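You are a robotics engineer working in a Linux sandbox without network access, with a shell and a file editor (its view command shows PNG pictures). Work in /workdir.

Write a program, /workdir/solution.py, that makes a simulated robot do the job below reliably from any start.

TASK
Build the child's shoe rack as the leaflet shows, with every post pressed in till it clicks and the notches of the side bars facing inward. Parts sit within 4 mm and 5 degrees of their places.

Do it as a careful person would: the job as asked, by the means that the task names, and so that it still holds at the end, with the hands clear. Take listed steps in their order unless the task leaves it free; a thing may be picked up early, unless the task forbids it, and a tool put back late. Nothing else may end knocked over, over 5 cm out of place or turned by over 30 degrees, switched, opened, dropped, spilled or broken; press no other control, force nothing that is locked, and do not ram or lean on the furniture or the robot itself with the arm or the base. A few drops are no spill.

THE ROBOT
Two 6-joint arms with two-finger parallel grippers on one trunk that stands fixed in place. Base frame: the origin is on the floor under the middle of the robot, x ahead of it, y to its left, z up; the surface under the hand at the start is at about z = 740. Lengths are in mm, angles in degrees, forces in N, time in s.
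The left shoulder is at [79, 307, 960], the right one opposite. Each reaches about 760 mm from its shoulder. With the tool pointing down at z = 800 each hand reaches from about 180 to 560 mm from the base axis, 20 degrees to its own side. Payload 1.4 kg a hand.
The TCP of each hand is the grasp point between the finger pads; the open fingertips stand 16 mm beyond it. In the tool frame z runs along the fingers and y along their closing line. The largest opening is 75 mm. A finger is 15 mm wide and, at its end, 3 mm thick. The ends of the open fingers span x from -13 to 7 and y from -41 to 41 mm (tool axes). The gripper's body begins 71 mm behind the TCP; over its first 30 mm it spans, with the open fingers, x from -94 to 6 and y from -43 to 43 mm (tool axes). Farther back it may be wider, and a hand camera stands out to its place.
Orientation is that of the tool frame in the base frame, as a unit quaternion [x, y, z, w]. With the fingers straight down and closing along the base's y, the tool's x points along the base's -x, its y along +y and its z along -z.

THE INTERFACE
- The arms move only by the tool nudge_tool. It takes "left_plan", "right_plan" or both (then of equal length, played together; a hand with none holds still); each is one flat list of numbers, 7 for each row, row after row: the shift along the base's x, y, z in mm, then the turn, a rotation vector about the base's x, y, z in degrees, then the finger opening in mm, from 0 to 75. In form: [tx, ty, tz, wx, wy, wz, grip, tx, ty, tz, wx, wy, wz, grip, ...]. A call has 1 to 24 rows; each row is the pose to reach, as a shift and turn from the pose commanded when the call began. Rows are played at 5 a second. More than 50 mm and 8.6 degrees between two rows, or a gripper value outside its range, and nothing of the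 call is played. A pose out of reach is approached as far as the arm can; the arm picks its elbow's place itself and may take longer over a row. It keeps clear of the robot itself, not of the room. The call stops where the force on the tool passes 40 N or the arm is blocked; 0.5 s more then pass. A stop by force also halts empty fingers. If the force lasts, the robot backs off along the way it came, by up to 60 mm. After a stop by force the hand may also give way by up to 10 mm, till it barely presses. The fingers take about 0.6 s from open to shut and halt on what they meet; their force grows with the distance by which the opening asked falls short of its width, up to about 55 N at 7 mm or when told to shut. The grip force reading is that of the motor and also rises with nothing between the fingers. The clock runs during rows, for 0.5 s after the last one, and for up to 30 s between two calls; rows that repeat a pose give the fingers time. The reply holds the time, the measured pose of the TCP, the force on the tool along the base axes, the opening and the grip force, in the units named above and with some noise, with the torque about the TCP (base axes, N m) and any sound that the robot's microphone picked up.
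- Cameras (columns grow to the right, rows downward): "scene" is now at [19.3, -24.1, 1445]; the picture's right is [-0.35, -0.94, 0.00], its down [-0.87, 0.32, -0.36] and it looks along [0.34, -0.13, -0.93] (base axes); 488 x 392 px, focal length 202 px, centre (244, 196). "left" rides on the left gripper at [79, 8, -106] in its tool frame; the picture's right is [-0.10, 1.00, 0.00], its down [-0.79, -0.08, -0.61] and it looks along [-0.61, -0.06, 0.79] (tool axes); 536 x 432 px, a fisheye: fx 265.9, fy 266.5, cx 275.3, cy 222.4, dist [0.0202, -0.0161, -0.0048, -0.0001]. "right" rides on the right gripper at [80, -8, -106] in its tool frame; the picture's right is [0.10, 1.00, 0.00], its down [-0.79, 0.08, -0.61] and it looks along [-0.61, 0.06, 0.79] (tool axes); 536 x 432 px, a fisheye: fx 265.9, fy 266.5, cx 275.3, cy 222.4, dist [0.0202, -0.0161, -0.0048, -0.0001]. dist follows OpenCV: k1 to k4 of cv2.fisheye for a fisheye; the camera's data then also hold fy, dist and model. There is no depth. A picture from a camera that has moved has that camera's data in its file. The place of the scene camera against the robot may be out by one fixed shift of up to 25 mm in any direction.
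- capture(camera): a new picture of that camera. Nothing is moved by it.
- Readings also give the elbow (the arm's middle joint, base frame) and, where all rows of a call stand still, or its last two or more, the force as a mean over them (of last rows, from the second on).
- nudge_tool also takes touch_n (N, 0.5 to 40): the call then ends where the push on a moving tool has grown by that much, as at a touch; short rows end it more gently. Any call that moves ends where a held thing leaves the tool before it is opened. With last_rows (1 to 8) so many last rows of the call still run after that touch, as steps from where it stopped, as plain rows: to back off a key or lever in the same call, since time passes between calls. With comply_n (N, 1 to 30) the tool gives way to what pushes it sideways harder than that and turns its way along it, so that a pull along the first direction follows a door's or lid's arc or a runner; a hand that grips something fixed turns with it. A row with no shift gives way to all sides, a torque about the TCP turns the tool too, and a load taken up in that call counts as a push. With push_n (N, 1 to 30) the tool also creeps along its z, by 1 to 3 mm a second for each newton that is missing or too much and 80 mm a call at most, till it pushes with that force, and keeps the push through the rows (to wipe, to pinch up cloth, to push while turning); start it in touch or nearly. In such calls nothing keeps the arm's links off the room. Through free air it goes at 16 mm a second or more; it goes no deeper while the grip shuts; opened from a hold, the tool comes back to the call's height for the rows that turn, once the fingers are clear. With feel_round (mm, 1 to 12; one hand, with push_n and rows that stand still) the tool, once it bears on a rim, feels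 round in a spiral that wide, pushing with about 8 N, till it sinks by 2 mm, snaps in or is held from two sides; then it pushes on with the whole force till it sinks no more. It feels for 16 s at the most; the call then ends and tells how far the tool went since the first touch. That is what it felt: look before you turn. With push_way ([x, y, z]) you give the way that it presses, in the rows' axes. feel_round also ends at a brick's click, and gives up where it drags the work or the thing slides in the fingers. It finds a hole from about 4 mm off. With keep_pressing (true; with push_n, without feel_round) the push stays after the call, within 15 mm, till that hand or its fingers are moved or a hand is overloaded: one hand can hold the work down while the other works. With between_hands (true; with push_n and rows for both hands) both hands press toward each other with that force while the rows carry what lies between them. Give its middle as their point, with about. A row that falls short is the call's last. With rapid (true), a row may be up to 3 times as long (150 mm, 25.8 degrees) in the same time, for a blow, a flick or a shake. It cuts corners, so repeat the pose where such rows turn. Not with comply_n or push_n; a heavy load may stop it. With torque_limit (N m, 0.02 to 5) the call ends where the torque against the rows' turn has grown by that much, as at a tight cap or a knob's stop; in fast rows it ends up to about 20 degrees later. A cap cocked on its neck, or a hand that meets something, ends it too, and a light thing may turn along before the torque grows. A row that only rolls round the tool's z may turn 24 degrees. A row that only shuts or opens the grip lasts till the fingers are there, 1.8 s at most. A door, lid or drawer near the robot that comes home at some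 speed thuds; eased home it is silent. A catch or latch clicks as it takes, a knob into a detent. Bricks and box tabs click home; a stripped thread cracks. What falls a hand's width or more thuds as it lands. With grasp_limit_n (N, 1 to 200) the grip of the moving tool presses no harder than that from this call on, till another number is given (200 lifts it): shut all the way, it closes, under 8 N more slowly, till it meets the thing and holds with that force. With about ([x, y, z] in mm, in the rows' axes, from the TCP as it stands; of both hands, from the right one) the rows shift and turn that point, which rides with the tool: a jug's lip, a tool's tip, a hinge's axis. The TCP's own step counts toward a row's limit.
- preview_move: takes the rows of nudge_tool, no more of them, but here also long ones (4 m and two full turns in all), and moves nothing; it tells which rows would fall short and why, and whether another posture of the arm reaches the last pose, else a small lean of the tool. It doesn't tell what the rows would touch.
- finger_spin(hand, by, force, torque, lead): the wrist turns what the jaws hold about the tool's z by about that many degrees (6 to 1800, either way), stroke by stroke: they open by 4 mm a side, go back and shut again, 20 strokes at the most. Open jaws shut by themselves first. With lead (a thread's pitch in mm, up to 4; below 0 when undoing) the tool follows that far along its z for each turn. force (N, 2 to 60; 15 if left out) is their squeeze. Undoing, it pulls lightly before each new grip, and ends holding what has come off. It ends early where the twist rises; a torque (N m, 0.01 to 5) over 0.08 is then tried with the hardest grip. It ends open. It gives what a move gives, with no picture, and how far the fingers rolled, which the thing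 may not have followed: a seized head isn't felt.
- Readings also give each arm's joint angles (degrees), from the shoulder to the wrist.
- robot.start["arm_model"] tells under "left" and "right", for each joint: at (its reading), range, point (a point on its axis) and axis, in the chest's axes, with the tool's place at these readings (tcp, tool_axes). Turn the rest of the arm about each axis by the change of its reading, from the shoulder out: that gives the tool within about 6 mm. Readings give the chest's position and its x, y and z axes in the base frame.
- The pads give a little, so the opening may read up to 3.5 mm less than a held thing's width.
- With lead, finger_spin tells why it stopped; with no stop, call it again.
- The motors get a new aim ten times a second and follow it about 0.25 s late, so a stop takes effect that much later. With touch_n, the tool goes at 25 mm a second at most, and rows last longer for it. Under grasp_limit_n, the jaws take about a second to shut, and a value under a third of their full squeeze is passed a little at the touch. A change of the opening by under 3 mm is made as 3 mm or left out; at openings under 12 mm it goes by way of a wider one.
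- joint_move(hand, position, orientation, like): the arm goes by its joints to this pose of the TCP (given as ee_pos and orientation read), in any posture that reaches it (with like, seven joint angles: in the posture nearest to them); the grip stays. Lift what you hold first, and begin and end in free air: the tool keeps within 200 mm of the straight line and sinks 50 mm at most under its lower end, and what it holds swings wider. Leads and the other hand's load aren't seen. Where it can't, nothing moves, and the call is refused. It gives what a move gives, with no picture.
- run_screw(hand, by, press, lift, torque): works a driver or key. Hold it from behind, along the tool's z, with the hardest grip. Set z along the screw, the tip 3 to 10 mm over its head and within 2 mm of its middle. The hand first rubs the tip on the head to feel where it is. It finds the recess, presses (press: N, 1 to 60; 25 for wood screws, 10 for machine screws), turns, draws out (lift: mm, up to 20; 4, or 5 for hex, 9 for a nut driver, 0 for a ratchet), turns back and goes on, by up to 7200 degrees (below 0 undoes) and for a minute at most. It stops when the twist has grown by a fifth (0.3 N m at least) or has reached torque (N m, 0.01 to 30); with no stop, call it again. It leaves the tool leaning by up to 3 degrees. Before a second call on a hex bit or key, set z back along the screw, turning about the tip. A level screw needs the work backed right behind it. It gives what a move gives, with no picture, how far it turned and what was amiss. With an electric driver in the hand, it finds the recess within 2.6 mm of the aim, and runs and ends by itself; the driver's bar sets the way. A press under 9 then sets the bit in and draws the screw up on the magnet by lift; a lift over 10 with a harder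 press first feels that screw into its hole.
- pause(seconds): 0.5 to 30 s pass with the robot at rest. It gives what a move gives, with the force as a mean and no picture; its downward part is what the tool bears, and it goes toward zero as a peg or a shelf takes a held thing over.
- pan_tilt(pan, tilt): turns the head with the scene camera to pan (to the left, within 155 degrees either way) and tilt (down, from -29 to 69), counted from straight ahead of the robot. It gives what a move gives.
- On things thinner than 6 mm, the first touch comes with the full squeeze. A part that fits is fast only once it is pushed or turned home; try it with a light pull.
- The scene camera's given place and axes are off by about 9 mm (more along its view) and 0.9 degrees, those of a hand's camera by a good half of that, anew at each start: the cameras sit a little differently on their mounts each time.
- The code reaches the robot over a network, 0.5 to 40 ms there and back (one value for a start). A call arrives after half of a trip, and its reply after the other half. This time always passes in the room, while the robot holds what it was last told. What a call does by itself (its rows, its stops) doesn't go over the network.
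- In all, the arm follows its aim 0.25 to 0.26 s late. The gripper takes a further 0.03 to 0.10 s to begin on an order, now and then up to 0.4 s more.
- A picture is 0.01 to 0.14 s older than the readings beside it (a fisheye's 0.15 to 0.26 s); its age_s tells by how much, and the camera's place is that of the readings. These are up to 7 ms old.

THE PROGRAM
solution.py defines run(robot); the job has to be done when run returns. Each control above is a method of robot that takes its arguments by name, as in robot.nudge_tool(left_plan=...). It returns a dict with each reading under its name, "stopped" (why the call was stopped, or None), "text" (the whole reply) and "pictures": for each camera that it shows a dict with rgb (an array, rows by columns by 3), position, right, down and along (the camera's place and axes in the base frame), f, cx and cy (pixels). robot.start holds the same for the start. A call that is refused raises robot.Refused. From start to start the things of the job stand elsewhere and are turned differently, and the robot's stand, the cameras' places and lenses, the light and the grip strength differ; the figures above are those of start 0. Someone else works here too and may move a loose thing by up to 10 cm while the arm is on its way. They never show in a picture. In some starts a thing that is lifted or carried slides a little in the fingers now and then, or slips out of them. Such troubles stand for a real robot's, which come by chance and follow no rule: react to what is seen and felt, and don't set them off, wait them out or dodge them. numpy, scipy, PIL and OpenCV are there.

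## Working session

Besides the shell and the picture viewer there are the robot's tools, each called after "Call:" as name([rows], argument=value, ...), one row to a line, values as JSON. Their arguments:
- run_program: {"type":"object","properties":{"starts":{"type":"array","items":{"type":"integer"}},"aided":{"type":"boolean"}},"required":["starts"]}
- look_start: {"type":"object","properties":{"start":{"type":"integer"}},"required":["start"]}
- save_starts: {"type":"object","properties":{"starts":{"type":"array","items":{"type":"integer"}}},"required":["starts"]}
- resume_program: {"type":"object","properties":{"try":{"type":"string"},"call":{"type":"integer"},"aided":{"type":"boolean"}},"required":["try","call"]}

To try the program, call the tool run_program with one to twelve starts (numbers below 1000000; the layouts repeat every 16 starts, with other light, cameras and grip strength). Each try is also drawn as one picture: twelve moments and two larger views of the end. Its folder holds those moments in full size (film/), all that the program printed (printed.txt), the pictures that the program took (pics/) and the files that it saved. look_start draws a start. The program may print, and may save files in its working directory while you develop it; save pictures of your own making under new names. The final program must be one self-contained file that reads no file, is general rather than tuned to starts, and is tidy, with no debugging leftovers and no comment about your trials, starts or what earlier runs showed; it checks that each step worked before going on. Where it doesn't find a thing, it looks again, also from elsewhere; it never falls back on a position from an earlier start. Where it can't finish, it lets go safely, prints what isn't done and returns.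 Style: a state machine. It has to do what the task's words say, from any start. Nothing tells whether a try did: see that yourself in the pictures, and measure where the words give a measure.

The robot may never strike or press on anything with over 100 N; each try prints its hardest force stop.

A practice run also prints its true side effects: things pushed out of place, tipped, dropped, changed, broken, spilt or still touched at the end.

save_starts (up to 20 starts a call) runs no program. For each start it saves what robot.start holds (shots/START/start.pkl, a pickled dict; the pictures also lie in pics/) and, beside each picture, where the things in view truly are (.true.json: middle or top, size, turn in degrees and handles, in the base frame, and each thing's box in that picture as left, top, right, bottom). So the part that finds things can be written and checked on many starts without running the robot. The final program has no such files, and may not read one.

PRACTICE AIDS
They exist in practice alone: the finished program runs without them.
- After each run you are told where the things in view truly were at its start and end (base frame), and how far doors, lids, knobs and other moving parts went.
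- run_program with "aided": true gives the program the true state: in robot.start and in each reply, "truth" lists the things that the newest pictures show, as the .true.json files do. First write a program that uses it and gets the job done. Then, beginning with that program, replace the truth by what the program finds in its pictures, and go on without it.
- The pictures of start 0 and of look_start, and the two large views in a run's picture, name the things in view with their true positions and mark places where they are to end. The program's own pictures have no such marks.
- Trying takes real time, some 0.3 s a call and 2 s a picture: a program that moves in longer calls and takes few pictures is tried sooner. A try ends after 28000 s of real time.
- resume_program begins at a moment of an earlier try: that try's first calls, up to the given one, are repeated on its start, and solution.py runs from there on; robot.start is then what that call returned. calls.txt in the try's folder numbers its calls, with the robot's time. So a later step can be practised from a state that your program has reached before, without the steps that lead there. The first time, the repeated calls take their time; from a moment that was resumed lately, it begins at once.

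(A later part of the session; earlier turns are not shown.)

```bash
cd /workdir && cat src/c_belief.py src/d_sight.py
```

```text
# ---------------------------------------------------------------- what is believed about the arms and the things

class Thing:
    """One thing of the kit. Its pose is None while it is not found, and counts from the tool while it is held."""

    def __init__(self, kind, slot):
        self.kind, self.slot = kind, slot
        self.pose = self.hand = self.base = None
        self.built = False
        self.side = 0.0
        self.seen = self.misses = 0


class Belief:
    """A Kalman filter over the errors of both arms' joints, the cameras' mounts and the poses of the things.

    A joint truly stands at its reading plus an offset, its play, its sag under the arm's weight and a slow drift.
    """

    PLAY = np.array([0.22, 0.16, 0.1, 0.08, 0.12, 0.1]) * DEG
    SAG = np.array([0, 0.1, 0.1, 0.5, 0.5, 0]) * DEG
    USUAL_TORQUE = np.array([0, 7, 5.5, 0.5, 0, 0])
    DRIFT = np.array([0.12, 0.12, 0.15, 0.15, 0.15, 0.15]) * DEG

    def __init__(self, start):
        self.kin = {hand: Kinematics(start, hand) for hand in HANDS}
        self.joints = {"left": slice(0, 24), "right": slice(24, 48)}
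        self.lenses = {"left": slice(48, 54), "right": slice(54, 60), "scene": slice(60, 66)}
        self.things = [Thing(kind, slice(66 + 6 * i, 72 + 6 * i)) for i, kind in enumerate(KIT)]
        self.shelf = self.things[0]
        self.size = self.things[-1].slot.stop
        self.P = np.zeros((self.size, self.size))
        self.errors = {hand: np.r_[np.zeros(6), self.PLAY, self.SAG, np.zeros(6)] for hand in HANDS}
        self.mounts = dict(MOUNTS, scene=np.eye(4))
        self.q, self.lean, self.opening = {}, {}, {}
        for hand in HANDS:
            deviations = np.r_[np.full(6, 1.8 * DEG), np.full(6, 0.06 * DEG), 0.7 * self.SAG, self.DRIFT]
            self.P[self.joints[hand], self.joints[hand]] = np.diag(deviations ** 2)
            self.P[self.lenses[hand], self.lenses[hand]] = spread([2.5, 2.5, 7], 0.35)

    def of(self, *kinds):
        return [t for t in self.things if t.kind in kinds]

    def known(self):
        return [t for t in self.things if t.pose is not None]

    def held(self, hand):
        return next((t for t in self.things if t.hand == hand), None)

    def group(self, thing):
        """The thing and all that stands in it."""
        return [thing] + [t for t in self.known() if t.base is thing]

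    # The arms.

    def moved(self, hand, q, lean, opening):
        """Takes new joint readings, and the side (-1 to 1) toward which each joint was last driven."""
        if hand in self.q:
            keep = np.exp(-norm(q - self.q[hand]) / (60 * DEG))
            drift = np.arange(self.size)[self.joints[hand]][18:]
            self.errors[hand][18:] *= keep
            self.P[drift] *= keep
            self.P[:, drift] *= keep
            self.P[drift, drift] += (1.02 - keep ** 2) * self.DRIFT ** 2 + (0.04 * DEG * (lean - self.lean[hand])) ** 2
        self.q[hand], self.lean[hand], self.opening[hand] = q, lean, opening

    def jolt(self, hand):
        """The arm is bent by a touch, or springs back from one."""
        drift = np.arange(self.size)[self.joints[hand]][18:]
        self.P[drift, drift] += self.DRIFT ** 2

    def head_at(self, T):
        slot = self.lenses["scene"]
        self.mounts["scene"], self.P[slot], self.P[:, slot] = T, 0, 0
        self.P[slot, slot] = spread(16, 0.7)

    def error_terms(self, hand, q, lean):
        sag = self.kin[hand].weight_torque(q) - self.USUAL_TORQUE
        return np.hstack([np.eye(6), np.diag(-lean), np.diag(sag), np.eye(6)])

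    def joint_error(self, hand, q, lean):
        return self.error_terms(hand, q, lean) @ self.errors[hand]

    def angles(self, hand):
        return self.q[hand] + self.joint_error(hand, self.q[hand], self.lean[hand])

    def tool(self, hand):
        return self.kin[hand].forward(self.angles(hand))

    def arm(self, hand):
        return arm_balls(self.kin[hand], self.angles(hand), self.opening[hand])[0]

    # Poses, and how they move (as twists in the base frame) with the filter's state.

    def camera(self, name):
        return self.tool(name) @ self.mounts[name] if name in HANDS else self.mounts[name]

    def where(self, thing):
        return self.tool(thing.hand) @ thing.pose if thing.hand else thing.pose

    def hand_moves(self, hand):
        moves = np.zeros((6, self.size))
        if hand in HANDS:
            terms = self.error_terms(hand, self.q[hand], self.lean[hand])
            moves[:, self.joints[hand]] = self.kin[hand].jacobian(self.angles(hand), np.zeros(3)) @ terms
        return moves

    def camera_moves(self, name):
        moves = self.hand_moves(name)
        moves[:, self.lenses[name]] = adjoint(self.camera(name))
        return moves

    def thing_moves(self, thing):
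        moves = self.hand_moves(thing.hand)
        moves[:, thing.slot] = adjoint(self.where(thing))
        return moves

    def doubt(self, thing, moves):
        """Covariance of the thing's pose, in its own axes, against something that moves as given."""
        A = adjoint(inv(self.where(thing))) @ (self.thing_moves(thing) - moves)
        return A @ self.P @ A.T

    # Measurements.

    def observe(self, residual, information, slope):
        """Weighs in a cost r' H r / 2 + slope' r; residual() gives the twist r and its derivative by the state."""
        total = np.zeros(self.size)
        for _ in range(3):
            r, A = residual()
            PA = self.P @ A.T
            gain = PA @ np.linalg.inv(np.eye(6) + information @ A @ PA)
            step = -gain @ (information @ (r - A @ total) + slope) - total
            total += step
            for hand in HANDS:
                self.errors[hand] += step[self.joints[hand]]
            for name, slot in self.lenses.items():
                self.mounts[name] = self.mounts[name] @ twist(step[slot])
            for thing in self.known():
                thing.pose = thing.pose @ twist(step[thing.slot])
            if np.abs(A @ step)[:3].max() < 1.5 and np.abs(A @ step)[3:].max() < 0.5 * DEG:
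                break
        self.P -= gain @ information @ PA.T
        self.P = (self.P + self.P.T) / 2

    def observe_thing(self, name, thing, fit):
        def residual():
            T = self.where(thing)
            moves = self.thing_moves(thing) - self.camera_moves(name)
            return local(self.camera(name) @ fit.pose, T), adjoint(inv(T)) @ moves
        self.observe(residual, fit.information, fit.slope)

    def observe_mount(self, hand, mount, information, slope):
        self.observe(lambda: (local(mount, self.mounts[hand]), np.eye(self.size)[self.lenses[hand]]), information, slope)

    # Things that are moved.

    def derive(self, thing, A, noise):
        """From now on the thing's error is A times the state, plus noise."""
        rows = A @ self.P
        self.P[thing.slot], self.P[:, thing.slot] = rows, rows.T
        self.P[thing.slot, thing.slot] = rows @ A.T + noise

    def put(self, thing, T, noise, base=None):
        """Sets a thing, with all that stands in it, down at T: by itself or fixed to a base."""
        riders = [(rider, inv(thing.pose) @ rider.pose) for rider in self.group(thing)[1:]]
        thing.pose, thing.hand, thing.base, thing.misses = T, None, base, 0
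        moves = self.thing_moves(base) if base else np.zeros((6, self.size))
        self.derive(thing, adjoint(inv(T)) @ moves, noise)
        for rider, seat in riders:
            self.put(rider, T @ seat, SEATED, thing)

    def loosen(self, thing, frame, covariance):
        """The thing, with all that stands in it, may have moved by a twist in the axes of the frame."""
        A = np.zeros((self.size, 6))
        for member in self.group(thing):
            A[member.slot] = adjoint(inv(self.where(member)) @ frame)
        self.P += A @ covariance @ A.T

    def hand_to(self, thing, hand):
        """The thing stays where it is, and rides with the hand (or, for None, with nothing) from now on."""
        T = self.where(thing)
        self.derive(thing, adjoint(inv(T)) @ (self.thing_moves(thing) - self.hand_moves(hand)), 0)
        thing.pose, thing.hand, thing.base = inv(self.tool(hand)) @ T if hand else T, hand, None

    def clamp(self, thing):
        """The jaws have centred the held thing and laid it against their faces."""
        R, y = thing.pose[:3, :3], np.array([0, 1.0, 0])
        if thing.kind.round:
            T = aligned(R[:, 2], unit(R[:, 2] * [1, 0, 1])) @ thing.pose
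        else:
            face = R[:, 0] if abs(R[1, 0]) > abs(R[1, 2]) else R[:, 2]
            T = aligned(face, np.sign(face[1]) * y) @ thing.pose
        thing.pose = shifted(T, -y * apply(T, thing.kind.shape.ball[:3])[1])
        A = adjoint(thing.pose)
        free = np.linalg.solve(A, np.diag([1, 0, 1, 0, 1, 0]) @ A)
        noise = carried(spread([1, 0.25, 1], [0.3, 1.5, 0.3]), np.eye(4), thing.pose)
        self.derive(thing, free @ np.eye(self.size)[thing.slot], noise)

    def turn_round(self, thing):
        """A bar's notches are on its other side."""
        thing.pose = thing.pose @ turn("z", 180)
        self.derive(thing, adjoint(turn("z", 180)) @ np.eye(self.size)[thing.slot], 0)

    def lose(self, thing):
        thing.pose = thing.hand = thing.base = None
        thing.built, thing.side, thing.misses = False, 0.0, 0
# ---------------------------------------------------------------- pictures

def stand_out(rgb, colour):
    """A number for each pixel that is high on things of the colour and low round them."""
    r, g, b = rgb[..., 0], rgb[..., 1], rgb[..., 2]
    if colour == "teal":
        return 0.9 * np.log(np.maximum(g - r, 0) + 25)
    if colour == "orange":
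        return 0.9 * np.log(np.maximum(r - g, 0) + 25)
    if colour == "wood":
        return 0.7 * np.log(np.maximum(r - b, 0) + 30) + 0.3 * np.log(g + 20)
    if colour == "silver":
        return np.log(np.minimum(r, 0.5 * (r + b)) + 20)
    return -1.4 * np.log(np.maximum(np.maximum(r, g), b) + 20)


def sample(image, uv):
    flat = uv.astype(np.float32).reshape(len(uv), -1, 2)
    values = cv2.remap(image, flat[..., 0], flat[..., 1], cv2.INTER_LINEAR, borderMode=cv2.BORDER_REPLICATE)
    return values.reshape(uv.shape[:-1] + image.shape[2:])


class View:
    """One picture with its lens. Points are given in the camera's axes."""

    def __init__(self, name, picture):
        self.name, self.rgb = name, picture["rgb"].astype(np.float32)
        self.focal = np.array([picture["f"], picture.get("fy", picture["f"])])
        self.centre = np.array([picture["cx"], picture["cy"]]) - 0.5
        self.bend = np.r_[picture["dist"][::-1], 1] if picture.get("model") == "fisheye" else None
        axes = np.array([picture["right"], picture["down"], picture["along"]]).T
        self.given = pose(Rotation.from_matrix(axes).as_matrix(), picture["position"])
        self.open = np.zeros(self.rgb.shape[:2], np.uint8)
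        self.open[5:-5, 5:-5] = 1
        self.signals = {}

    def pixels(self, P):
        if self.bend is None:
            return P[..., :2] / np.maximum(P[..., 2:], 1e-3) * self.focal + self.centre
        radius = norm(P[..., :2]) + 1e-9
        angle = np.arctan2(radius, P[..., 2])
        bent = angle * np.polyval(self.bend, np.minimum(angle ** 2, 1.6))
        return P[..., :2] * (bent / radius)[..., None] * self.focal + self.centre

    def cover(self, mask, points, grow):
        """Clears the mask where the hull of the points is seen."""
        hull = cv2.convexHull(np.clip(self.pixels(points), -2000, 2000).astype(np.int32))
        cv2.fillConvexPoly(mask, hull, 0)
        cv2.polylines(mask, [hull], True, 0, 2 * grow)

    def cover_hand(self, mount, opening):
        """Leaves out the rim of the fisheye and what the camera's own gripper hides."""
        rows, columns = np.indices(self.open.shape)
        self.open[(np.hypot(columns - self.centre[0], rows - self.centre[1]) > 262) | (rows > self.centre[1] + 72)] = 0
        for side, (a, b) in itertools.product((-1, 1), zip(FINGER, FINGER[1:])):
            corners = [(x, side * (opening / 2 + y), z) for z, thickness, _, back in (a, b)
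                       for x in (back, FINGER_FRONT) for y in (0, thickness)]
            self.cover(self.open, apply(inv(mount), corners), 5)

    def shows(self, P, mask=None):
        mask = self.open if mask is None else mask
        uv = np.clip(self.pixels(P) + 0.5, 0, np.array(mask.shape[::-1]) - 1).astype(int)
        return mask[uv[..., 1], uv[..., 0]] > 0

    def signal(self, colour):
        if colour not in self.signals:
            self.signals[colour] = cv2.GaussianBlur(stand_out(self.rgb, colour), (0, 0), 1.0)
        return self.signals[colour]

    def slopes(self):
        """How the three colours change to the right and downward."""
        image = cv2.GaussianBlur(np.log(self.rgb + 25), (0, 0), 0.8)
        return cv2.Sobel(image, -1, 1, 0) / 8, cv2.Sobel(image, -1, 0, 1) / 8

    def contrast(self, uv, normal, colour):
        """How well the picture bears out an outline at these pixels."""
        inside, outside = (sample(self.signal(colour), uv + k * normal) for k in (-2.5, 2.5))
        return np.clip(inside - outside, -0.1, 0.5)

    def linearise(self, X, points, out):
        """For outline points of a thing at X: pixels, outward normals, and how the pixels move with its twist."""
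        P, R = apply(X, points), X[:3, :3]
        uv = self.pixels(P)
        shift = np.stack([(self.pixels(P + 0.01 * axis) - uv) / 0.01 for axis in R.T], -1)
        moves = np.concatenate([shift, np.cross(points[:, None], shift)], -1)
        along = (shift @ np.cross(out, points - inv(X)[:3, 3])[..., None])[..., 0]
        normal = unit(along[:, ::-1] * [1, -1])
        normal *= np.sign(np.sum(normal * (shift @ out[..., None])[..., 0], 1))[:, None]
        return uv, normal, moves

    def edges(self, uv, normal, colour, reach):
        """How far out along each normal the colour ends, and whether it does so within reach."""
        def profile(offsets):
            line = uv[:, None] + offsets[..., None] * normal[:, None]
            return sum(sample(self.rgb, line + k * normal[:, None, ::-1] * [1, -1]) for k in (-1, 0, 1)) / 3
        steps = np.arange(-reach.max() - 3, reach.max() + 6, 0.5)
        fall = -2 * gaussian_filter1d(stand_out(profile(steps[None]), colour), 1.6, axis=1, order=1)
        peak = (fall >= maximum_filter(fall, (1, 3))) & (np.abs(steps) <= reach[:, None]) & (fall > 0.08)
        merit = np.minimum(fall, 0.25) * np.exp(-0.5 * (steps / reach[:, None]) ** 2) + 0.2 * fall
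        best = np.argmax(np.where(peak, merit, -9), 1)
        offset = steps[best]
        near = profile(offset[:, None] + np.arange(-2, 2.1, 0.5))
        step = near[:, :1] - near[:, -1:]
        inside = np.sum((near - near[:, -1:]) * step, 2) / (np.sum(step ** 2, 2) + 1e-3)
        return offset + np.clip(np.clip(inside, -0.2, 1.2).sum(1) / 2 - 2.25, -1, 1), peak.any(1)
< truncated lines 313-488 >
... square)]
                shift = view.rod_end(aside, end, 3 * np.sqrt(row @ doubt @ row) / abs(square[2]))
                if np.isfinite(shift):
                    offsets = np.r_[offsets, shift * square[2] + row @ local(X, aside)]
                    J, noise = np.vstack([J, row]), np.r_[noise, 0.5 + pixel]
        x, weighted = best_twist(), J.T / noise ** 2
        return Fit(X @ twist(x), weighted @ J, -weighted @ (offsets - J @ x), score / 0.7, len(points))

    def follow(self, view, thing):
        """Refines a known thing's pose, and counts whether it was seen or missed.

        A rail in the air or on the rack mirrors too much to be made out.
        """
        belief, own = self.belief, thing.hand == view.name
        if thing.kind is RAIL and (thing.hand or thing.built):
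            return None
        X = inv(belief.camera(view.name)) @ belief.where(thing)
        doubt = belief.doubt(thing, belief.camera_moves(view.name))
        fit = self.fit(view, thing.kind, X, doubt, self.surroundings(view.name, [thing]), own)
        if fit and fit.share > self.least_share(thing):
            belief.observe_thing(view.name, thing, fit)
            thing.seen, thing.misses = thing.seen + 1, 0
            if thing.kind in BARS and not thing.built and abs(thing.side) < 2:
                self.tell_side(view, thing, fit.pose)
        elif fit and fit.count > (90 if thing.kind is SHELF else 25) and (fit.share < 0.35 or thing.misses):
            thing.misses += 1
        return fit

    @staticmethod
    def least_share(thing):
        """How much of its outline a thing has to show. A shelf that is off by one slat still shows over half of it."""
        return max(0.5, 0.78 - 0.02 * thing.misses) if thing.kind is SHELF and thing.misses else 0.5

    def follow_all(self, view, things):
        """Follows the things, the largest in the picture first, since they steady the camera's pose for the rest."""
        back = inv(self.belief.camera(view.name))

        def prominence(thing):
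            balls = moved_balls(back @ self.belief.where(thing), thing.kind.balls)
            return np.sum(view.shows(balls[:, :3]) * np.sqrt(balls[:, 3]) / norm(balls[:, :3])) * (1 - 0.7 * thing.kind.round)
        return {thing: self.follow(view, thing) for thing in sorted(things, key=prominence, reverse=True)}

    def tell_side(self, view, bar, X):
        """Weighs on which side a bar's notches are, by which way round its faces explain the shading better."""
        grid = np.stack(np.meshgrid(np.arange(-8, 8.1, 1), np.arange(-52, 52.1, 1.3), [32.5]), -1).reshape(-1, 3)
        P = apply(X, grid)
        P = P[view.shows(P)]
        P = P[self.unhidden(P, P, None, *self.surroundings(view.name, [bar]))]
        if len(P) < 500:
            return
        shade, left_over = np.log(sample(view.rgb, view.pixels(P)[None])[0].max(1) + 20), []
        for T in (X, X @ turn("z", 180)):
            eye, rays = inv(T)[:3, 3], unit(P) @ T[:3, :3]
            hit = eye + rays * np.minimum(bar.kind.shape.cast(eye, rays), 1e4)[:, None]
            face = np.select([norm(hit) > 200, hit[:, 2] > 33.6, np.abs(hit[:, 0]) > 9.1, np.abs(hit[:, 2] - 19) < 0.1,
                              np.abs(hit[:, 0] + 6) < 0.1], range(5), 5)
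            means = np.bincount(face, shade) / np.maximum(np.bincount(face), 1)
            left_over.append(np.mean((shade - means[face]) ** 2))
        bar.side += np.log(left_over[1] / left_over[0]) * len(P) / len(grid)
        if bar.side < 0:
            bar.side = -bar.side
            self.belief.turn_round(bar)

    def from_above(self, view, height, xs, ys):
        """Pixels of a level grid over the table, and its points in the camera's axes."""
        grid = np.stack(np.meshgrid(xs, ys, [TABLE + height], indexing="ij"), -1)[:, :, 0]
        P = apply(inv(self.belief.camera(view.name)), grid)
        return view.pixels(P), P

    def bare(self, view, thing):
        """Mask of the pixels that no other thing and no arm accounts for."""
        mask, (things, arms) = view.open.copy(), self.surroundings(view.name, self.belief.group(thing))
        for kind, X in things:
            points = apply(X, kind.shape.points)
            if view.shows(points).any():
                view.cover(mask, points, 2)
        for x, y, z, r in arms[arms[:, 2] > arms[:, 3]]:
            view.cover(mask, apply(aligned(UP, unit([x, y, z])), RING * r) + [x, y, z], 1)
        return mask

    def candidates(self, view, thing, depths):
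        """Places and headings on the table at which a blob of the thing's colour and size lies, the clearest first."""
        kind = thing.kind
        cell = 2.5 if kind.round else 4.0
        xs, ys = np.arange(*depths, cell), np.arange(-700, 700, cell)
        uv, P = self.from_above(view, 12 if kind.round else 24, xs, ys)
        usable = view.shows(P, self.bare(view, thing)) & (norm(P) < (1100 if view.name == "scene" else 520))
        if usable.sum() < 500:
            return []
        values = sample(view.signal(kind.colour), uv)
        values = np.clip(values - np.median(values[usable]), -0.2, 0.8) * usable.astype(np.float32)
        offsets = np.arange(-int(kind.shape.ball[3] / cell) - 6, 1) * cell
        offsets = np.stack(np.meshgrid(*[np.r_[offsets, -offsets[-2::-1]]] * 2, indexing="ij"), -1)
        headings, responses = np.arange(0, 180, 2 if kind is RAIL else 5), []
        for angle in headings:
            plan = offsets @ turn("z", angle)[:2, :2]
            beyond = np.min([(np.abs(plan - box[:2]) - box[2:]).max(2) for box in kind.footprint], 0)
            inner, ring = (beyond < 0) * 1.0, (np.abs(beyond - 9) < 5) * 1.0
            responses.append(cv2.filter2D(values, -1, inner / inner.sum() - ring / ring.sum(), borderType=cv2.BORDER_CONSTANT))
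        best, which = np.max(responses, 0), np.argmax(responses, 0)
        peaks = np.argwhere((best == maximum_filter(best, int(44 / cell))) & (best > 0.17))
        return [(xs[i], ys[j], headings[which[i, j]]) for i, j in sorted(peaks, key=lambda p: -best[tuple(p)])[:8]]

    def locate(self, view, thing, x, y, angle):
        """The best fit of the thing, lying in any of its ways, near a place on the table: score, fit and resting pose."""
        belief, kind, fits = self.belief, thing.kind, []
        back, frame = inv(belief.camera(view.name)), at(x, y, TABLE) @ turn("z", angle)
        others, arms = self.surroundings(view.name, belief.group(thing))
        riders = [(rider.kind, back @ frame @ inv(thing.pose) @ rider.pose) for rider in belief.group(thing)[1:]]
        surroundings = others + riders, arms
        for rest in kind.rests:
            A = adjoint(inv(frame @ rest)) @ belief.camera_moves(view.name)
            doubt = np.linalg.inv(np.linalg.inv(A @ belief.P @ A.T) + np.linalg.inv(spread(4, 1)))
            doubt += carried(self.lying_doubt(kind, 10), frame, frame @ rest)
            fit = self.fit(view, kind, back @ frame @ rest, doubt, surroundings)
            if fit and kind is RAIL:
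                X = self.slide(view, fit.pose)
                fit = None if X is None else self.fit(view, kind, X, spread(1.5, 0.3), surroundings)
            if fit and fit.count > 30 and view.shows(apply(fit.pose, kind.ends)).all():
                fits.append((fit.share - 0.08 * (rest is not kind.rests[0]), fit, frame, rest))
            if fits and fits[0][0] > 0.85:
                break
        return max(fits, key=lambda f: f[0], default=(0,))

    @staticmethod
    def slide(view, X):
        """Moves a rail along itself to where the bright line in the picture ends; None if that has no clear end."""
        z, length = np.arange(-300, 301), int(RAIL.length)
        lines = apply(X, z[:, None, None] * UP + np.outer([0, -10, 10], unit(np.cross(UP, inv(X)[:3, 3]))))
        values, shown = sample(view.signal("silver"), view.pixels(lines)), view.shows(lines[:, 0])
        ridge = (np.clip(values[:, 0] - values[:, 1:].mean(1), 0, 0.4) - 0.15) * shown
        rise = 8 * gaussian_filter1d(values[:, 0], 2.5, order=1) * shown
        ends = np.clip([rise[:-length], -rise[length:]], 0, 0.6)
        best = np.argmax(np.convolve(ridge, np.ones(length + 1), "valid") / 20 + ends.sum(0))
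        return X @ at(0, 0, z[best] + length / 2) if ends[:, best].max() > 0.3 else None

    @staticmethod
    def lying_doubt(kind, mm):
        height = 2 if kind.round else 0.2
        return spread([mm, mm, height], [0.1, 0.08 * height + 0.1, min(8, 0.8 * mm / kind.length / DEG)])

    def discover(self, view, depths):
        """Looks, between two values of x, for the things that have no pose or have twice not been found at it."""
        belief = self.belief
        for kind in [SHELF] if view.name == "scene" else [SHELF, *BARS, BLOCK, HOLDER, POST, RAIL]:
            store = next((t for t in belief.of(*STORES) if STORES[t.kind][0] is kind), None)
            if store and store.pose is None:
                continue
            if store:
                self.restock(view, store)
            missing = [t for t in belief.of(kind) if t.pose is None
                       or (t.misses > 1 and not (t.base or t.hand or kind in STORES))]
            if not missing:
                continue
            finds = [self.locate(view, missing[0], *place) for place in self.candidates(view, missing[0], depths)]
            least = 0.65 if kind.width else self.least_share(missing[0])
            for _, fit, frame, rest in sorted((f for f in finds if f[0] > least), key=lambda f: -f[0]):
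                if not missing or self.taken(missing[0], belief.camera(view.name) @ fit.pose):
                    continue
                thing = missing[0]
                belief.put(thing, frame @ rest, carried(self.lying_doubt(kind, 40), frame, frame @ rest))
                belief.observe_thing(view.name, thing, fit)
                thing.side = 0.0
                if kind not in STORES or self.stock(view, thing):
                    self.follow_all(view, belief.group(missing.pop(0)))

    def shows_in(self, view, part, T):
        """The share of a part's outline that the picture shows at T; None if too little would be in view."""
        X = inv(self.belief.camera(view.name)) @ T
        fit = self.fit(view, part.kind, X, spread(1, 0.3), self.surroundings(view.name, [part]))
        return fit.share if fit and fit.count > 20 else None

    def stock(self, view, store):
        """Fills the post block or the rail holder; where the picture doesn't show the parts, it was something else."""
        belief, (kind, slots, doubt) = self.belief, STORES[store.kind]
        for part, slot in zip(belief.of(kind), slots):
            belief.put(part, store.pose @ slot, doubt, store)
        shares = [share for part in belief.of(kind) if (share := self.shows_in(view, part, part.pose)) is not None]
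        if len(shares) < 4 or np.median(shares) < 0.6:
            for thing in belief.group(store):
                belief.lose(thing)
        return store.pose is not None

    def restock(self, view, store):
        """Looks for missing posts or rails in the free places of their store."""
        kind, slots, doubt = STORES[store.kind]
        for T in store.pose @ np.array(slots):
            part = next((t for t in self.belief.of(kind) if t.pose is None), None)
            if part and not self.taken(part, T, store) and (self.shows_in(view, part, T) or 0) > 0.8:
                self.belief.put(part, T, doubt, store)

    def taken(self, thing, T, but=None):
        """Whether another thing already fills the place."""
        points = apply(T, thing.kind.balls[:, :3])
        return any(np.mean(t.kind.solid.distance(apply(inv(self.belief.where(t)), points)) < 4) > 0.15
                   for t in self.belief.known() if t is not but and t not in self.belief.group(thing))

    def back_of_table(self, view):
        """Where the window begins, and how far to the left the leaflet goes that leans against it."""
        def step(lines, places):
            profile = np.ma.median(lines, 0)
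            rise = gaussian_filter1d(profile.filled(profile.min()), 2.0, order=1)
            return places[np.argmax(rise >= 0.6 * rise.max()) + 2]
        x, y = self.belief.shelf.pose[:2, 3]
        xs, ys = np.arange(x + 110, x + 340, 2.5), np.arange(y - 330, y + 600, 2.5)
        uv, P = self.from_above(view, 0, xs, ys)
        mask, back = np.ones_like(view.open), inv(self.belief.camera(view.name))
        for thing in self.belief.known():
            view.cover(mask, apply(back @ thing.pose, thing.kind.shape.points), 1)
        light = np.ma.masked_array(sample(view.signal("silver"), uv), ~view.shows(P, mask))
        window = step(light[:, ys > y + 150].T, xs)
        strip = light[(xs > window - LEAFLET_LEAN) & (xs < window - 15)]
        return np.array([window, step(strip[:, ys < y + 130][:, ::-1], ys[ys < y + 130][::-1])])

    def find_fingers(self, hand, views):
        """Measures how the camera sits on its hand from the open fingers, which stay put in all its pictures."""
        view, edges = views[0], finger_edges()
        images = [cv2.GaussianBlur(np.sqrt(v.rgb + 10), (0, 0), 0.8) for v in views]
        slopes = [(cv2.Sobel(image, -1, 1, 0) / 8, cv2.Sobel(image, -1, 0, 1) / 8) for image in images]

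        def strength(uv, normal, used):
            return np.mean([np.minimum(norm(sample(dx, uv) * normal[..., :1] + sample(dy, uv) * normal[..., 1:]), 0.8)
                            for dx, dy in used], 0)
        points, tangents = edges.reshape(-1, 3), np.gradient(edges, axis=1).reshape(-1, 3)
        start = inv(MOUNTS[hand])
        out = unit(np.cross(tangents, points - MOUNTS[hand][:3, 3]))
        normal = view.linearise(start, points, out)[1]
        shifts = np.array(list(itertools.product(np.arange(-9, 9.1, 0.9), np.arange(-9, 9.1, 0.9), range(-20, 21, 2))))
        uv = view.pixels(apply(start, points[::3]) + shifts[:, None])
        X = shifted(start, shifts[np.minimum(strength(uv, normal[::3], slopes[:3]), 0.45).mean(1).argmax()])
        for reach in (3, 2.5, 2, 1.5, 1.5):
            uv, normal, moves = view.linearise(X, points, out)
            steps = np.arange(-reach, reach + 0.01, 0.125)
            profile = strength(uv[:, None] + steps[:, None] * normal[:, None], normal[:, None], slopes)
            offset = steps[profile.argmax(1)]
            weight = (np.abs(offset) < reach) * (profile.max(1) > 0.2) / (1 + (3 * offset / reach) ** 2)
            J = (normal[:, None] @ moves)[:, 0] @ adjoint(inv(X))
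            H, prior = J.T @ (weight[:, None] * J), np.linalg.inv(spread(10, 0.35))
            x = np.linalg.solve(H + prior, J.T @ (weight * offset) + prior @ local(inv(start), inv(X)))
            X = twist(x) @ X
        if weight.mean() > 0.3:
            blunt = np.linalg.inv(np.eye(6) + H @ spread([0.2, 0.2, 0.5], 0.1))
            self.belief.observe_mount(hand, inv(X), blunt @ H, blunt @ J.T @ (weight * (offset - J @ x)))
        return weight.mean() > 0.3
```

```bash
cd /workdir && sed -n 100,290p src/d_sight.py
```

```text
        merit = np.minimum(fall, 0.25) * np.exp(-0.5 * (steps / reach[:, None]) ** 2) + 0.2 * fall
        best = np.argmax(np.where(peak, merit, -9), 1)
        offset = steps[best]
        near = profile(offset[:, None] + np.arange(-2, 2.1, 0.5))
        step = near[:, :1] - near[:, -1:]
        inside = np.sum((near - near[:, -1:]) * step, 2) / (np.sum(step ** 2, 2) + 1e-3)
        return offset + np.clip(np.clip(inside, -0.2, 1.2).sum(1) / 2 - 2.25, -1, 1), peak.any(1)

    def rod_sides(self, X, points, side, doubt):
        """How far a rod is off to the side at its first and last points in view, how well it shows, and mm per pixel.

        A glossy rod may be lighter or darker than what is behind it; but it has two sharp edges, and is even all along.
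        """
        def pixel_step(way):
            return self.pixels(apply(X, axis + way / 2)) - self.pixels(apply(X, axis - way / 2))
        axis, radius = points * UP, np.abs(points[0] @ side)
        pixel = 1 / np.median(norm(pixel_step(side)))
        step = max(pixel / 4, 0.2)
        reach = int(min(3 * np.sqrt(doubt.diagonal().max()) + pixel, 25) / step)
        middle, half = reach + int((radius + 6 * pixel) / step), round(radius / step)
        strip = self.pixels(apply(X, axis[:, None] + np.arange(-middle, middle + 1)[:, None] * step * side))
        (dx, dy), tangent = (sample(slope, strip) for slope in self.slopes), unit(pixel_step(UP))[:, None]
        across, along = norm(dx * tangent[..., 1:] - dy * tangent[..., :1]), norm(dx * tangent[..., :1] + dy * tangent[..., 1:])
        sharp = np.maximum(across - gaussian_filter1d(across, 2 * pixel / step, axis=1), 0)
        edge = gaussian_filter1d(sharp / (sharp + 0.03), pixel / step / 2, axis=1)
        uneven = uniform_filter1d(along / (along + 0.06), max(1, int((2 * radius - 3 * pixel) / step)), axis=1)
        shifts = np.stack(np.meshgrid(*[np.arange(-reach, reach + 1)] * 2), -1).reshape(-1, 2)
        oddness = np.sum(shifts @ np.linalg.inv(doubt) * shifts, 1) * step ** 2
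        shifts, oddness = shifts[oddness < 12], oddness[oddness < 12]
        share = (points[:, 2] - points[:, 2].min()) / np.ptp(points[:, 2])
        rows, columns = np.arange(len(points)), middle + np.round(shifts @ [1 - share, share]).astype(int)
        inward = [np.sign(points @ side).astype(int) * (half - round(k * pixel / step)) for k in (0, 0.5, 1)]
        score = np.max([edge[rows, columns + k].mean(1) for k in inward], 0) - uneven[rows, columns].mean(1) / 4
        best = np.argmax(score - 0.025 * oddness)
        return shifts[best] * step, score[best], pixel

    def rod_end(self, X, rim, reach):
        """How far along its z a rod's end is from this rim; NaN if it isn't clear within so many mm.

        Whatever the rod mirrors, it looks alike all along; so the first sharp change on the way out is its end.
        """
        way = np.sign(rim[0, 2]) * UP
        pixel = 1 / norm(np.diff(self.pixels(apply(X, [rim[0], rim[0] + way])), axis=0))[0]
        reach = min(2 + reach / pixel, 25)
        steps = np.arange(-reach - 10, reach + 3, 0.25)
        lines = apply(X, rim[:, None] + (pixel * steps[:, None] - BEVEL) * way)
        change = gaussian_filter1d(np.log(sample(self.rgb, self.pixels(lines)) + 20), 3, axis=1, order=1)
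        change = np.mean(np.tanh(10 * norm(change)), 0)
        sharp = (change >= maximum_filter(change, 9)) & (change > max(0.2, 0.5 * change.max()))
        first = steps[np.argmax(sharp)]
        clear = sharp.any() and abs(first) <= reach and pixel < 2 and self.shows(lines).mean() > 0.9
        return first * pixel * way[2] if clear else np.nan


class Fit:
    """A thing's pose in a camera's axes, what the picture tells about it, and the share of its outline that was met."""

    def __init__(self, X, information, slope, share, count):
        self.pose, self.information, self.slope, self.share, self.count = X, information, slope, share, count


class Sight:
    """Lays the outlines of the things over the edges in a picture, and finds things that are not known."""

    def __init__(self, belief):
        self.belief = belief
        self.random = np.random.default_rng(0)

    def view(self, name, picture):
        view = View(name, picture)
        if name in HANDS:
            view.cover_hand(self.belief.mounts[name], self.belief.opening[name])
        else:
            self.belief.head_at(view.given)
        return view

    def surroundings(self, name, but=(), camera=None):
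        """The arms and the things that may stand in the way, in the camera's axes."""
        back = inv(self.belief.camera(name) if camera is None else camera)
        things = [(t.kind, back @ self.belief.where(t)) for t in self.belief.known() if t not in but]
        arms = np.vstack([self.belief.arm(hand) for hand in HANDS if hand != name])
        return things, moved_balls(back, arms) + [0, 0, 0, 3]

    @staticmethod
    def unhidden(points, beside, colour, things, arms):
        """Which points are in plain view, with nothing of like colour behind the points beside them."""
        rays, far = unit(np.vstack([points, beside])), np.tile(norm(points), 2)
        outer = np.arange(len(rays)) >= len(points)
        depth = cast_balls(arms, np.zeros(3), rays).min(1)
        bad = (depth < far) | (outer & np.isfinite(depth) & (colour == "black"))
        for kind, X in things:
            eye, turned_rays = inv(X)[:3, 3], rays @ X[:3, :3]
            near = np.flatnonzero(np.isfinite(cast_balls(kind.shape.ball[None] + [0, 0, 0, 4], eye, turned_rays)))
            if len(near):
                depth = kind.shape.cast(eye, turned_rays[near])
                alike = np.isfinite(depth) & (kind.colour == colour)
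                if colour == "black":
                    alike |= kind.shape.shows_hole(eye, turned_rays[near])
                bad[near] |= (depth < far[near] - 0.5) | (outer[near] & alike)
        return ~bad.reshape(2, -1).any(0)

    def outline(self, view, kind, X, surroundings):
        points, out = kind.shape.outline(inv(X)[:3, 3], view.focal[0])
        P = apply(X, points)
        pixel = out @ X[:3, :3].T * norm(P)[:, None] / view.focal[0]
        keep = np.flatnonzero(view.shows(P))
        keep = keep[self.unhidden((P - pixel)[keep], (P + 3 * pixel)[keep], kind.colour, *surroundings)]
        return points[keep], out[keep]

    def search(self, view, kind, X, doubt, points, out):
        """Tries poses within the doubt for the best contrast across the outline."""
        every = max(1, len(points) // 100)
        uv, normal, moves = view.linearise(X, points[::every], out[::every])
        root = np.linalg.cholesky(doubt)
        _, sizes, ways = np.linalg.svd((normal[:, None] @ moves)[:, 0] @ root / np.sqrt(len(uv)), full_matrices=False)
        if sizes[0] < 1.2:
            return X
        best = np.zeros(6)
        for width in (2.8 * (sizes > 0.8), np.minimum(1, 2.5 / sizes) * (sizes > 0.8)):
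            count = int(np.clip(np.prod(np.maximum(1, width * sizes)), 40, 12000))
            tries = best + width * np.vstack([np.zeros(6), self.random.uniform(-1, 1, (count, 6))])
            there = uv + (tries @ ways @ root.T @ moves.reshape(-1, 6).T).reshape(len(tries), -1, 2)
            contrast = view.contrast(there, normal, kind.colour)
            best = tries[np.argmax(contrast.mean(1) - 0.002 * np.sum(tries ** 2, 1))]
        return X @ twist(root @ ways.T @ best)

    def fit(self, view, kind, start, doubt, surroundings, own=False):
        """The pose near start at which the outline meets the picture's edges; None if too little of it is in view.

        A seventh unknown is how much wider the thing looks than it is. A hand sees its own load only roughly, end on.
        """
        doubt = doubt + spread(0.05, 0.02)
        points, out = self.outline(view, kind, start, surroundings)
        if len(points) < 12:
            return None
        if kind.round:
            return self.fit_rod(view, kind, start, doubt, points, not own)
        X = self.search(view, kind, start, doubt, points, out)
        prior = np.zeros((7, 7))
        prior[:6, :6], prior[6, 6] = np.linalg.inv(doubt), 3
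        H = None
        for _ in range(3):
            points, out = self.outline(view, kind, X, surroundings)
            if len(points) < 12:
                return None
            uv, normal, moves = view.linearise(X, points, out)
            J = np.c_[(normal[:, None] @ moves)[:, 0], np.ones(len(uv))]
            unsure = np.linalg.inv(prior + (J.T @ J / len(J) if H is None else H / 20))
            reach = np.clip(1.5 + 1.5 * np.sqrt(np.sum(J @ unsure * J, 1)), 2, 18)
            offset, found = view.edges(uv, normal, kind.colour, reach)
            x, away = np.zeros(7), np.r_[local(start, X), 0]
            for scale in (2, 1, 0.5, 0, 0):
                residual = offset - J @ x
                weight = found * 4 * min(1, 80 / len(uv)) / (1 + (residual / (0.7 + scale * reach / 3)) ** 2) ** 2
                H = J.T @ (weight[:, None] * J)
                x = np.linalg.solve(H + prior, J.T @ (weight * offset) - prior @ away)
            X = X @ twist(x[:6])
        residual = offset - J @ x
        information = H[:6, :6] - np.outer(H[6, :6], H[6, :6]) / (H[6, 6] + prior[6, 6])
        floor = spread(1.2, 4) if own else spread(0.2, 0.4 / norm(np.ptp(points, axis=0)) / DEG)
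        floor = carried(floor, at(*points.mean(0)), np.eye(4)) * max(1, norm(apply(X, points).mean(0)) / view.focal[0]) ** 2
        blunt = np.linalg.inv(np.eye(6) + information @ floor)
        share = np.mean(found & (np.abs(residual) < 1.2))
        return Fit(X, blunt @ information, -blunt @ J[:, :6].T @ (weight * residual), share, len(J))

    @staticmethod
    def fit_rod(view, kind, X, doubt, points, ends):
        """Fits a rod by its sides, and by those ends whose faces don't mirror the light into the camera."""
        eye, rim = inv(X)[:3, 3], np.abs(points[:, 2]) >= kind.length / 2
        side, sides = unit(np.cross(UP, eye)), points[~rim]
        if len(sides) < 12:
            return None
        J = np.array([np.r_[side, np.cross(z * UP, side)] for z in (sides[:, 2].min(), sides[:, 2].max())])
        offsets, score, pixel = view.rod_sides(X, sides, side, J @ doubt @ J.T + 0.3 * np.eye(2))
        noise = np.full(2, (0.3 + 0.4 * pixel) * (1 + (kind is RAIL)) * max(1, 0.6 / max(score, 0.1)))

        def best_twist():
            return doubt @ J.T @ np.linalg.solve(J @ doubt @ J.T + np.diag(noise ** 2), offsets)
        aside = X @ twist(best_twist())
        for end in (points[rim & (points[:, 2] * way > 0)] for way in (-1, 1) if ends):
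            if len(end) > 2 and (kind is RAIL or np.sign(end[0, 2]) * eye[2] < kind.length / 2):
                square = unit(np.cross(side, end.mean(0) - eye))
                row = np.r_[square, np.cross(end.mean(0), square)]
                shift = view.rod_end(aside, end, 3 * np.sqrt(row @ doubt @ row) / abs(square[2]))
                if np.isfinite(shift):
                    offsets = np.r_[offsets, shift * square[2] + row @ local(X, aside)]
                    J, noise = np.vstack([J, row]), np.r_[noise, 0.5 + pixel]
        x, weighted = best_twist(), J.T / noise ** 2
        return Fit(X @ twist(x), weighted @ J, -weighted @ (offsets - J @ x), score / 0.7, len(points))

    def follow(self, view, thing):
```

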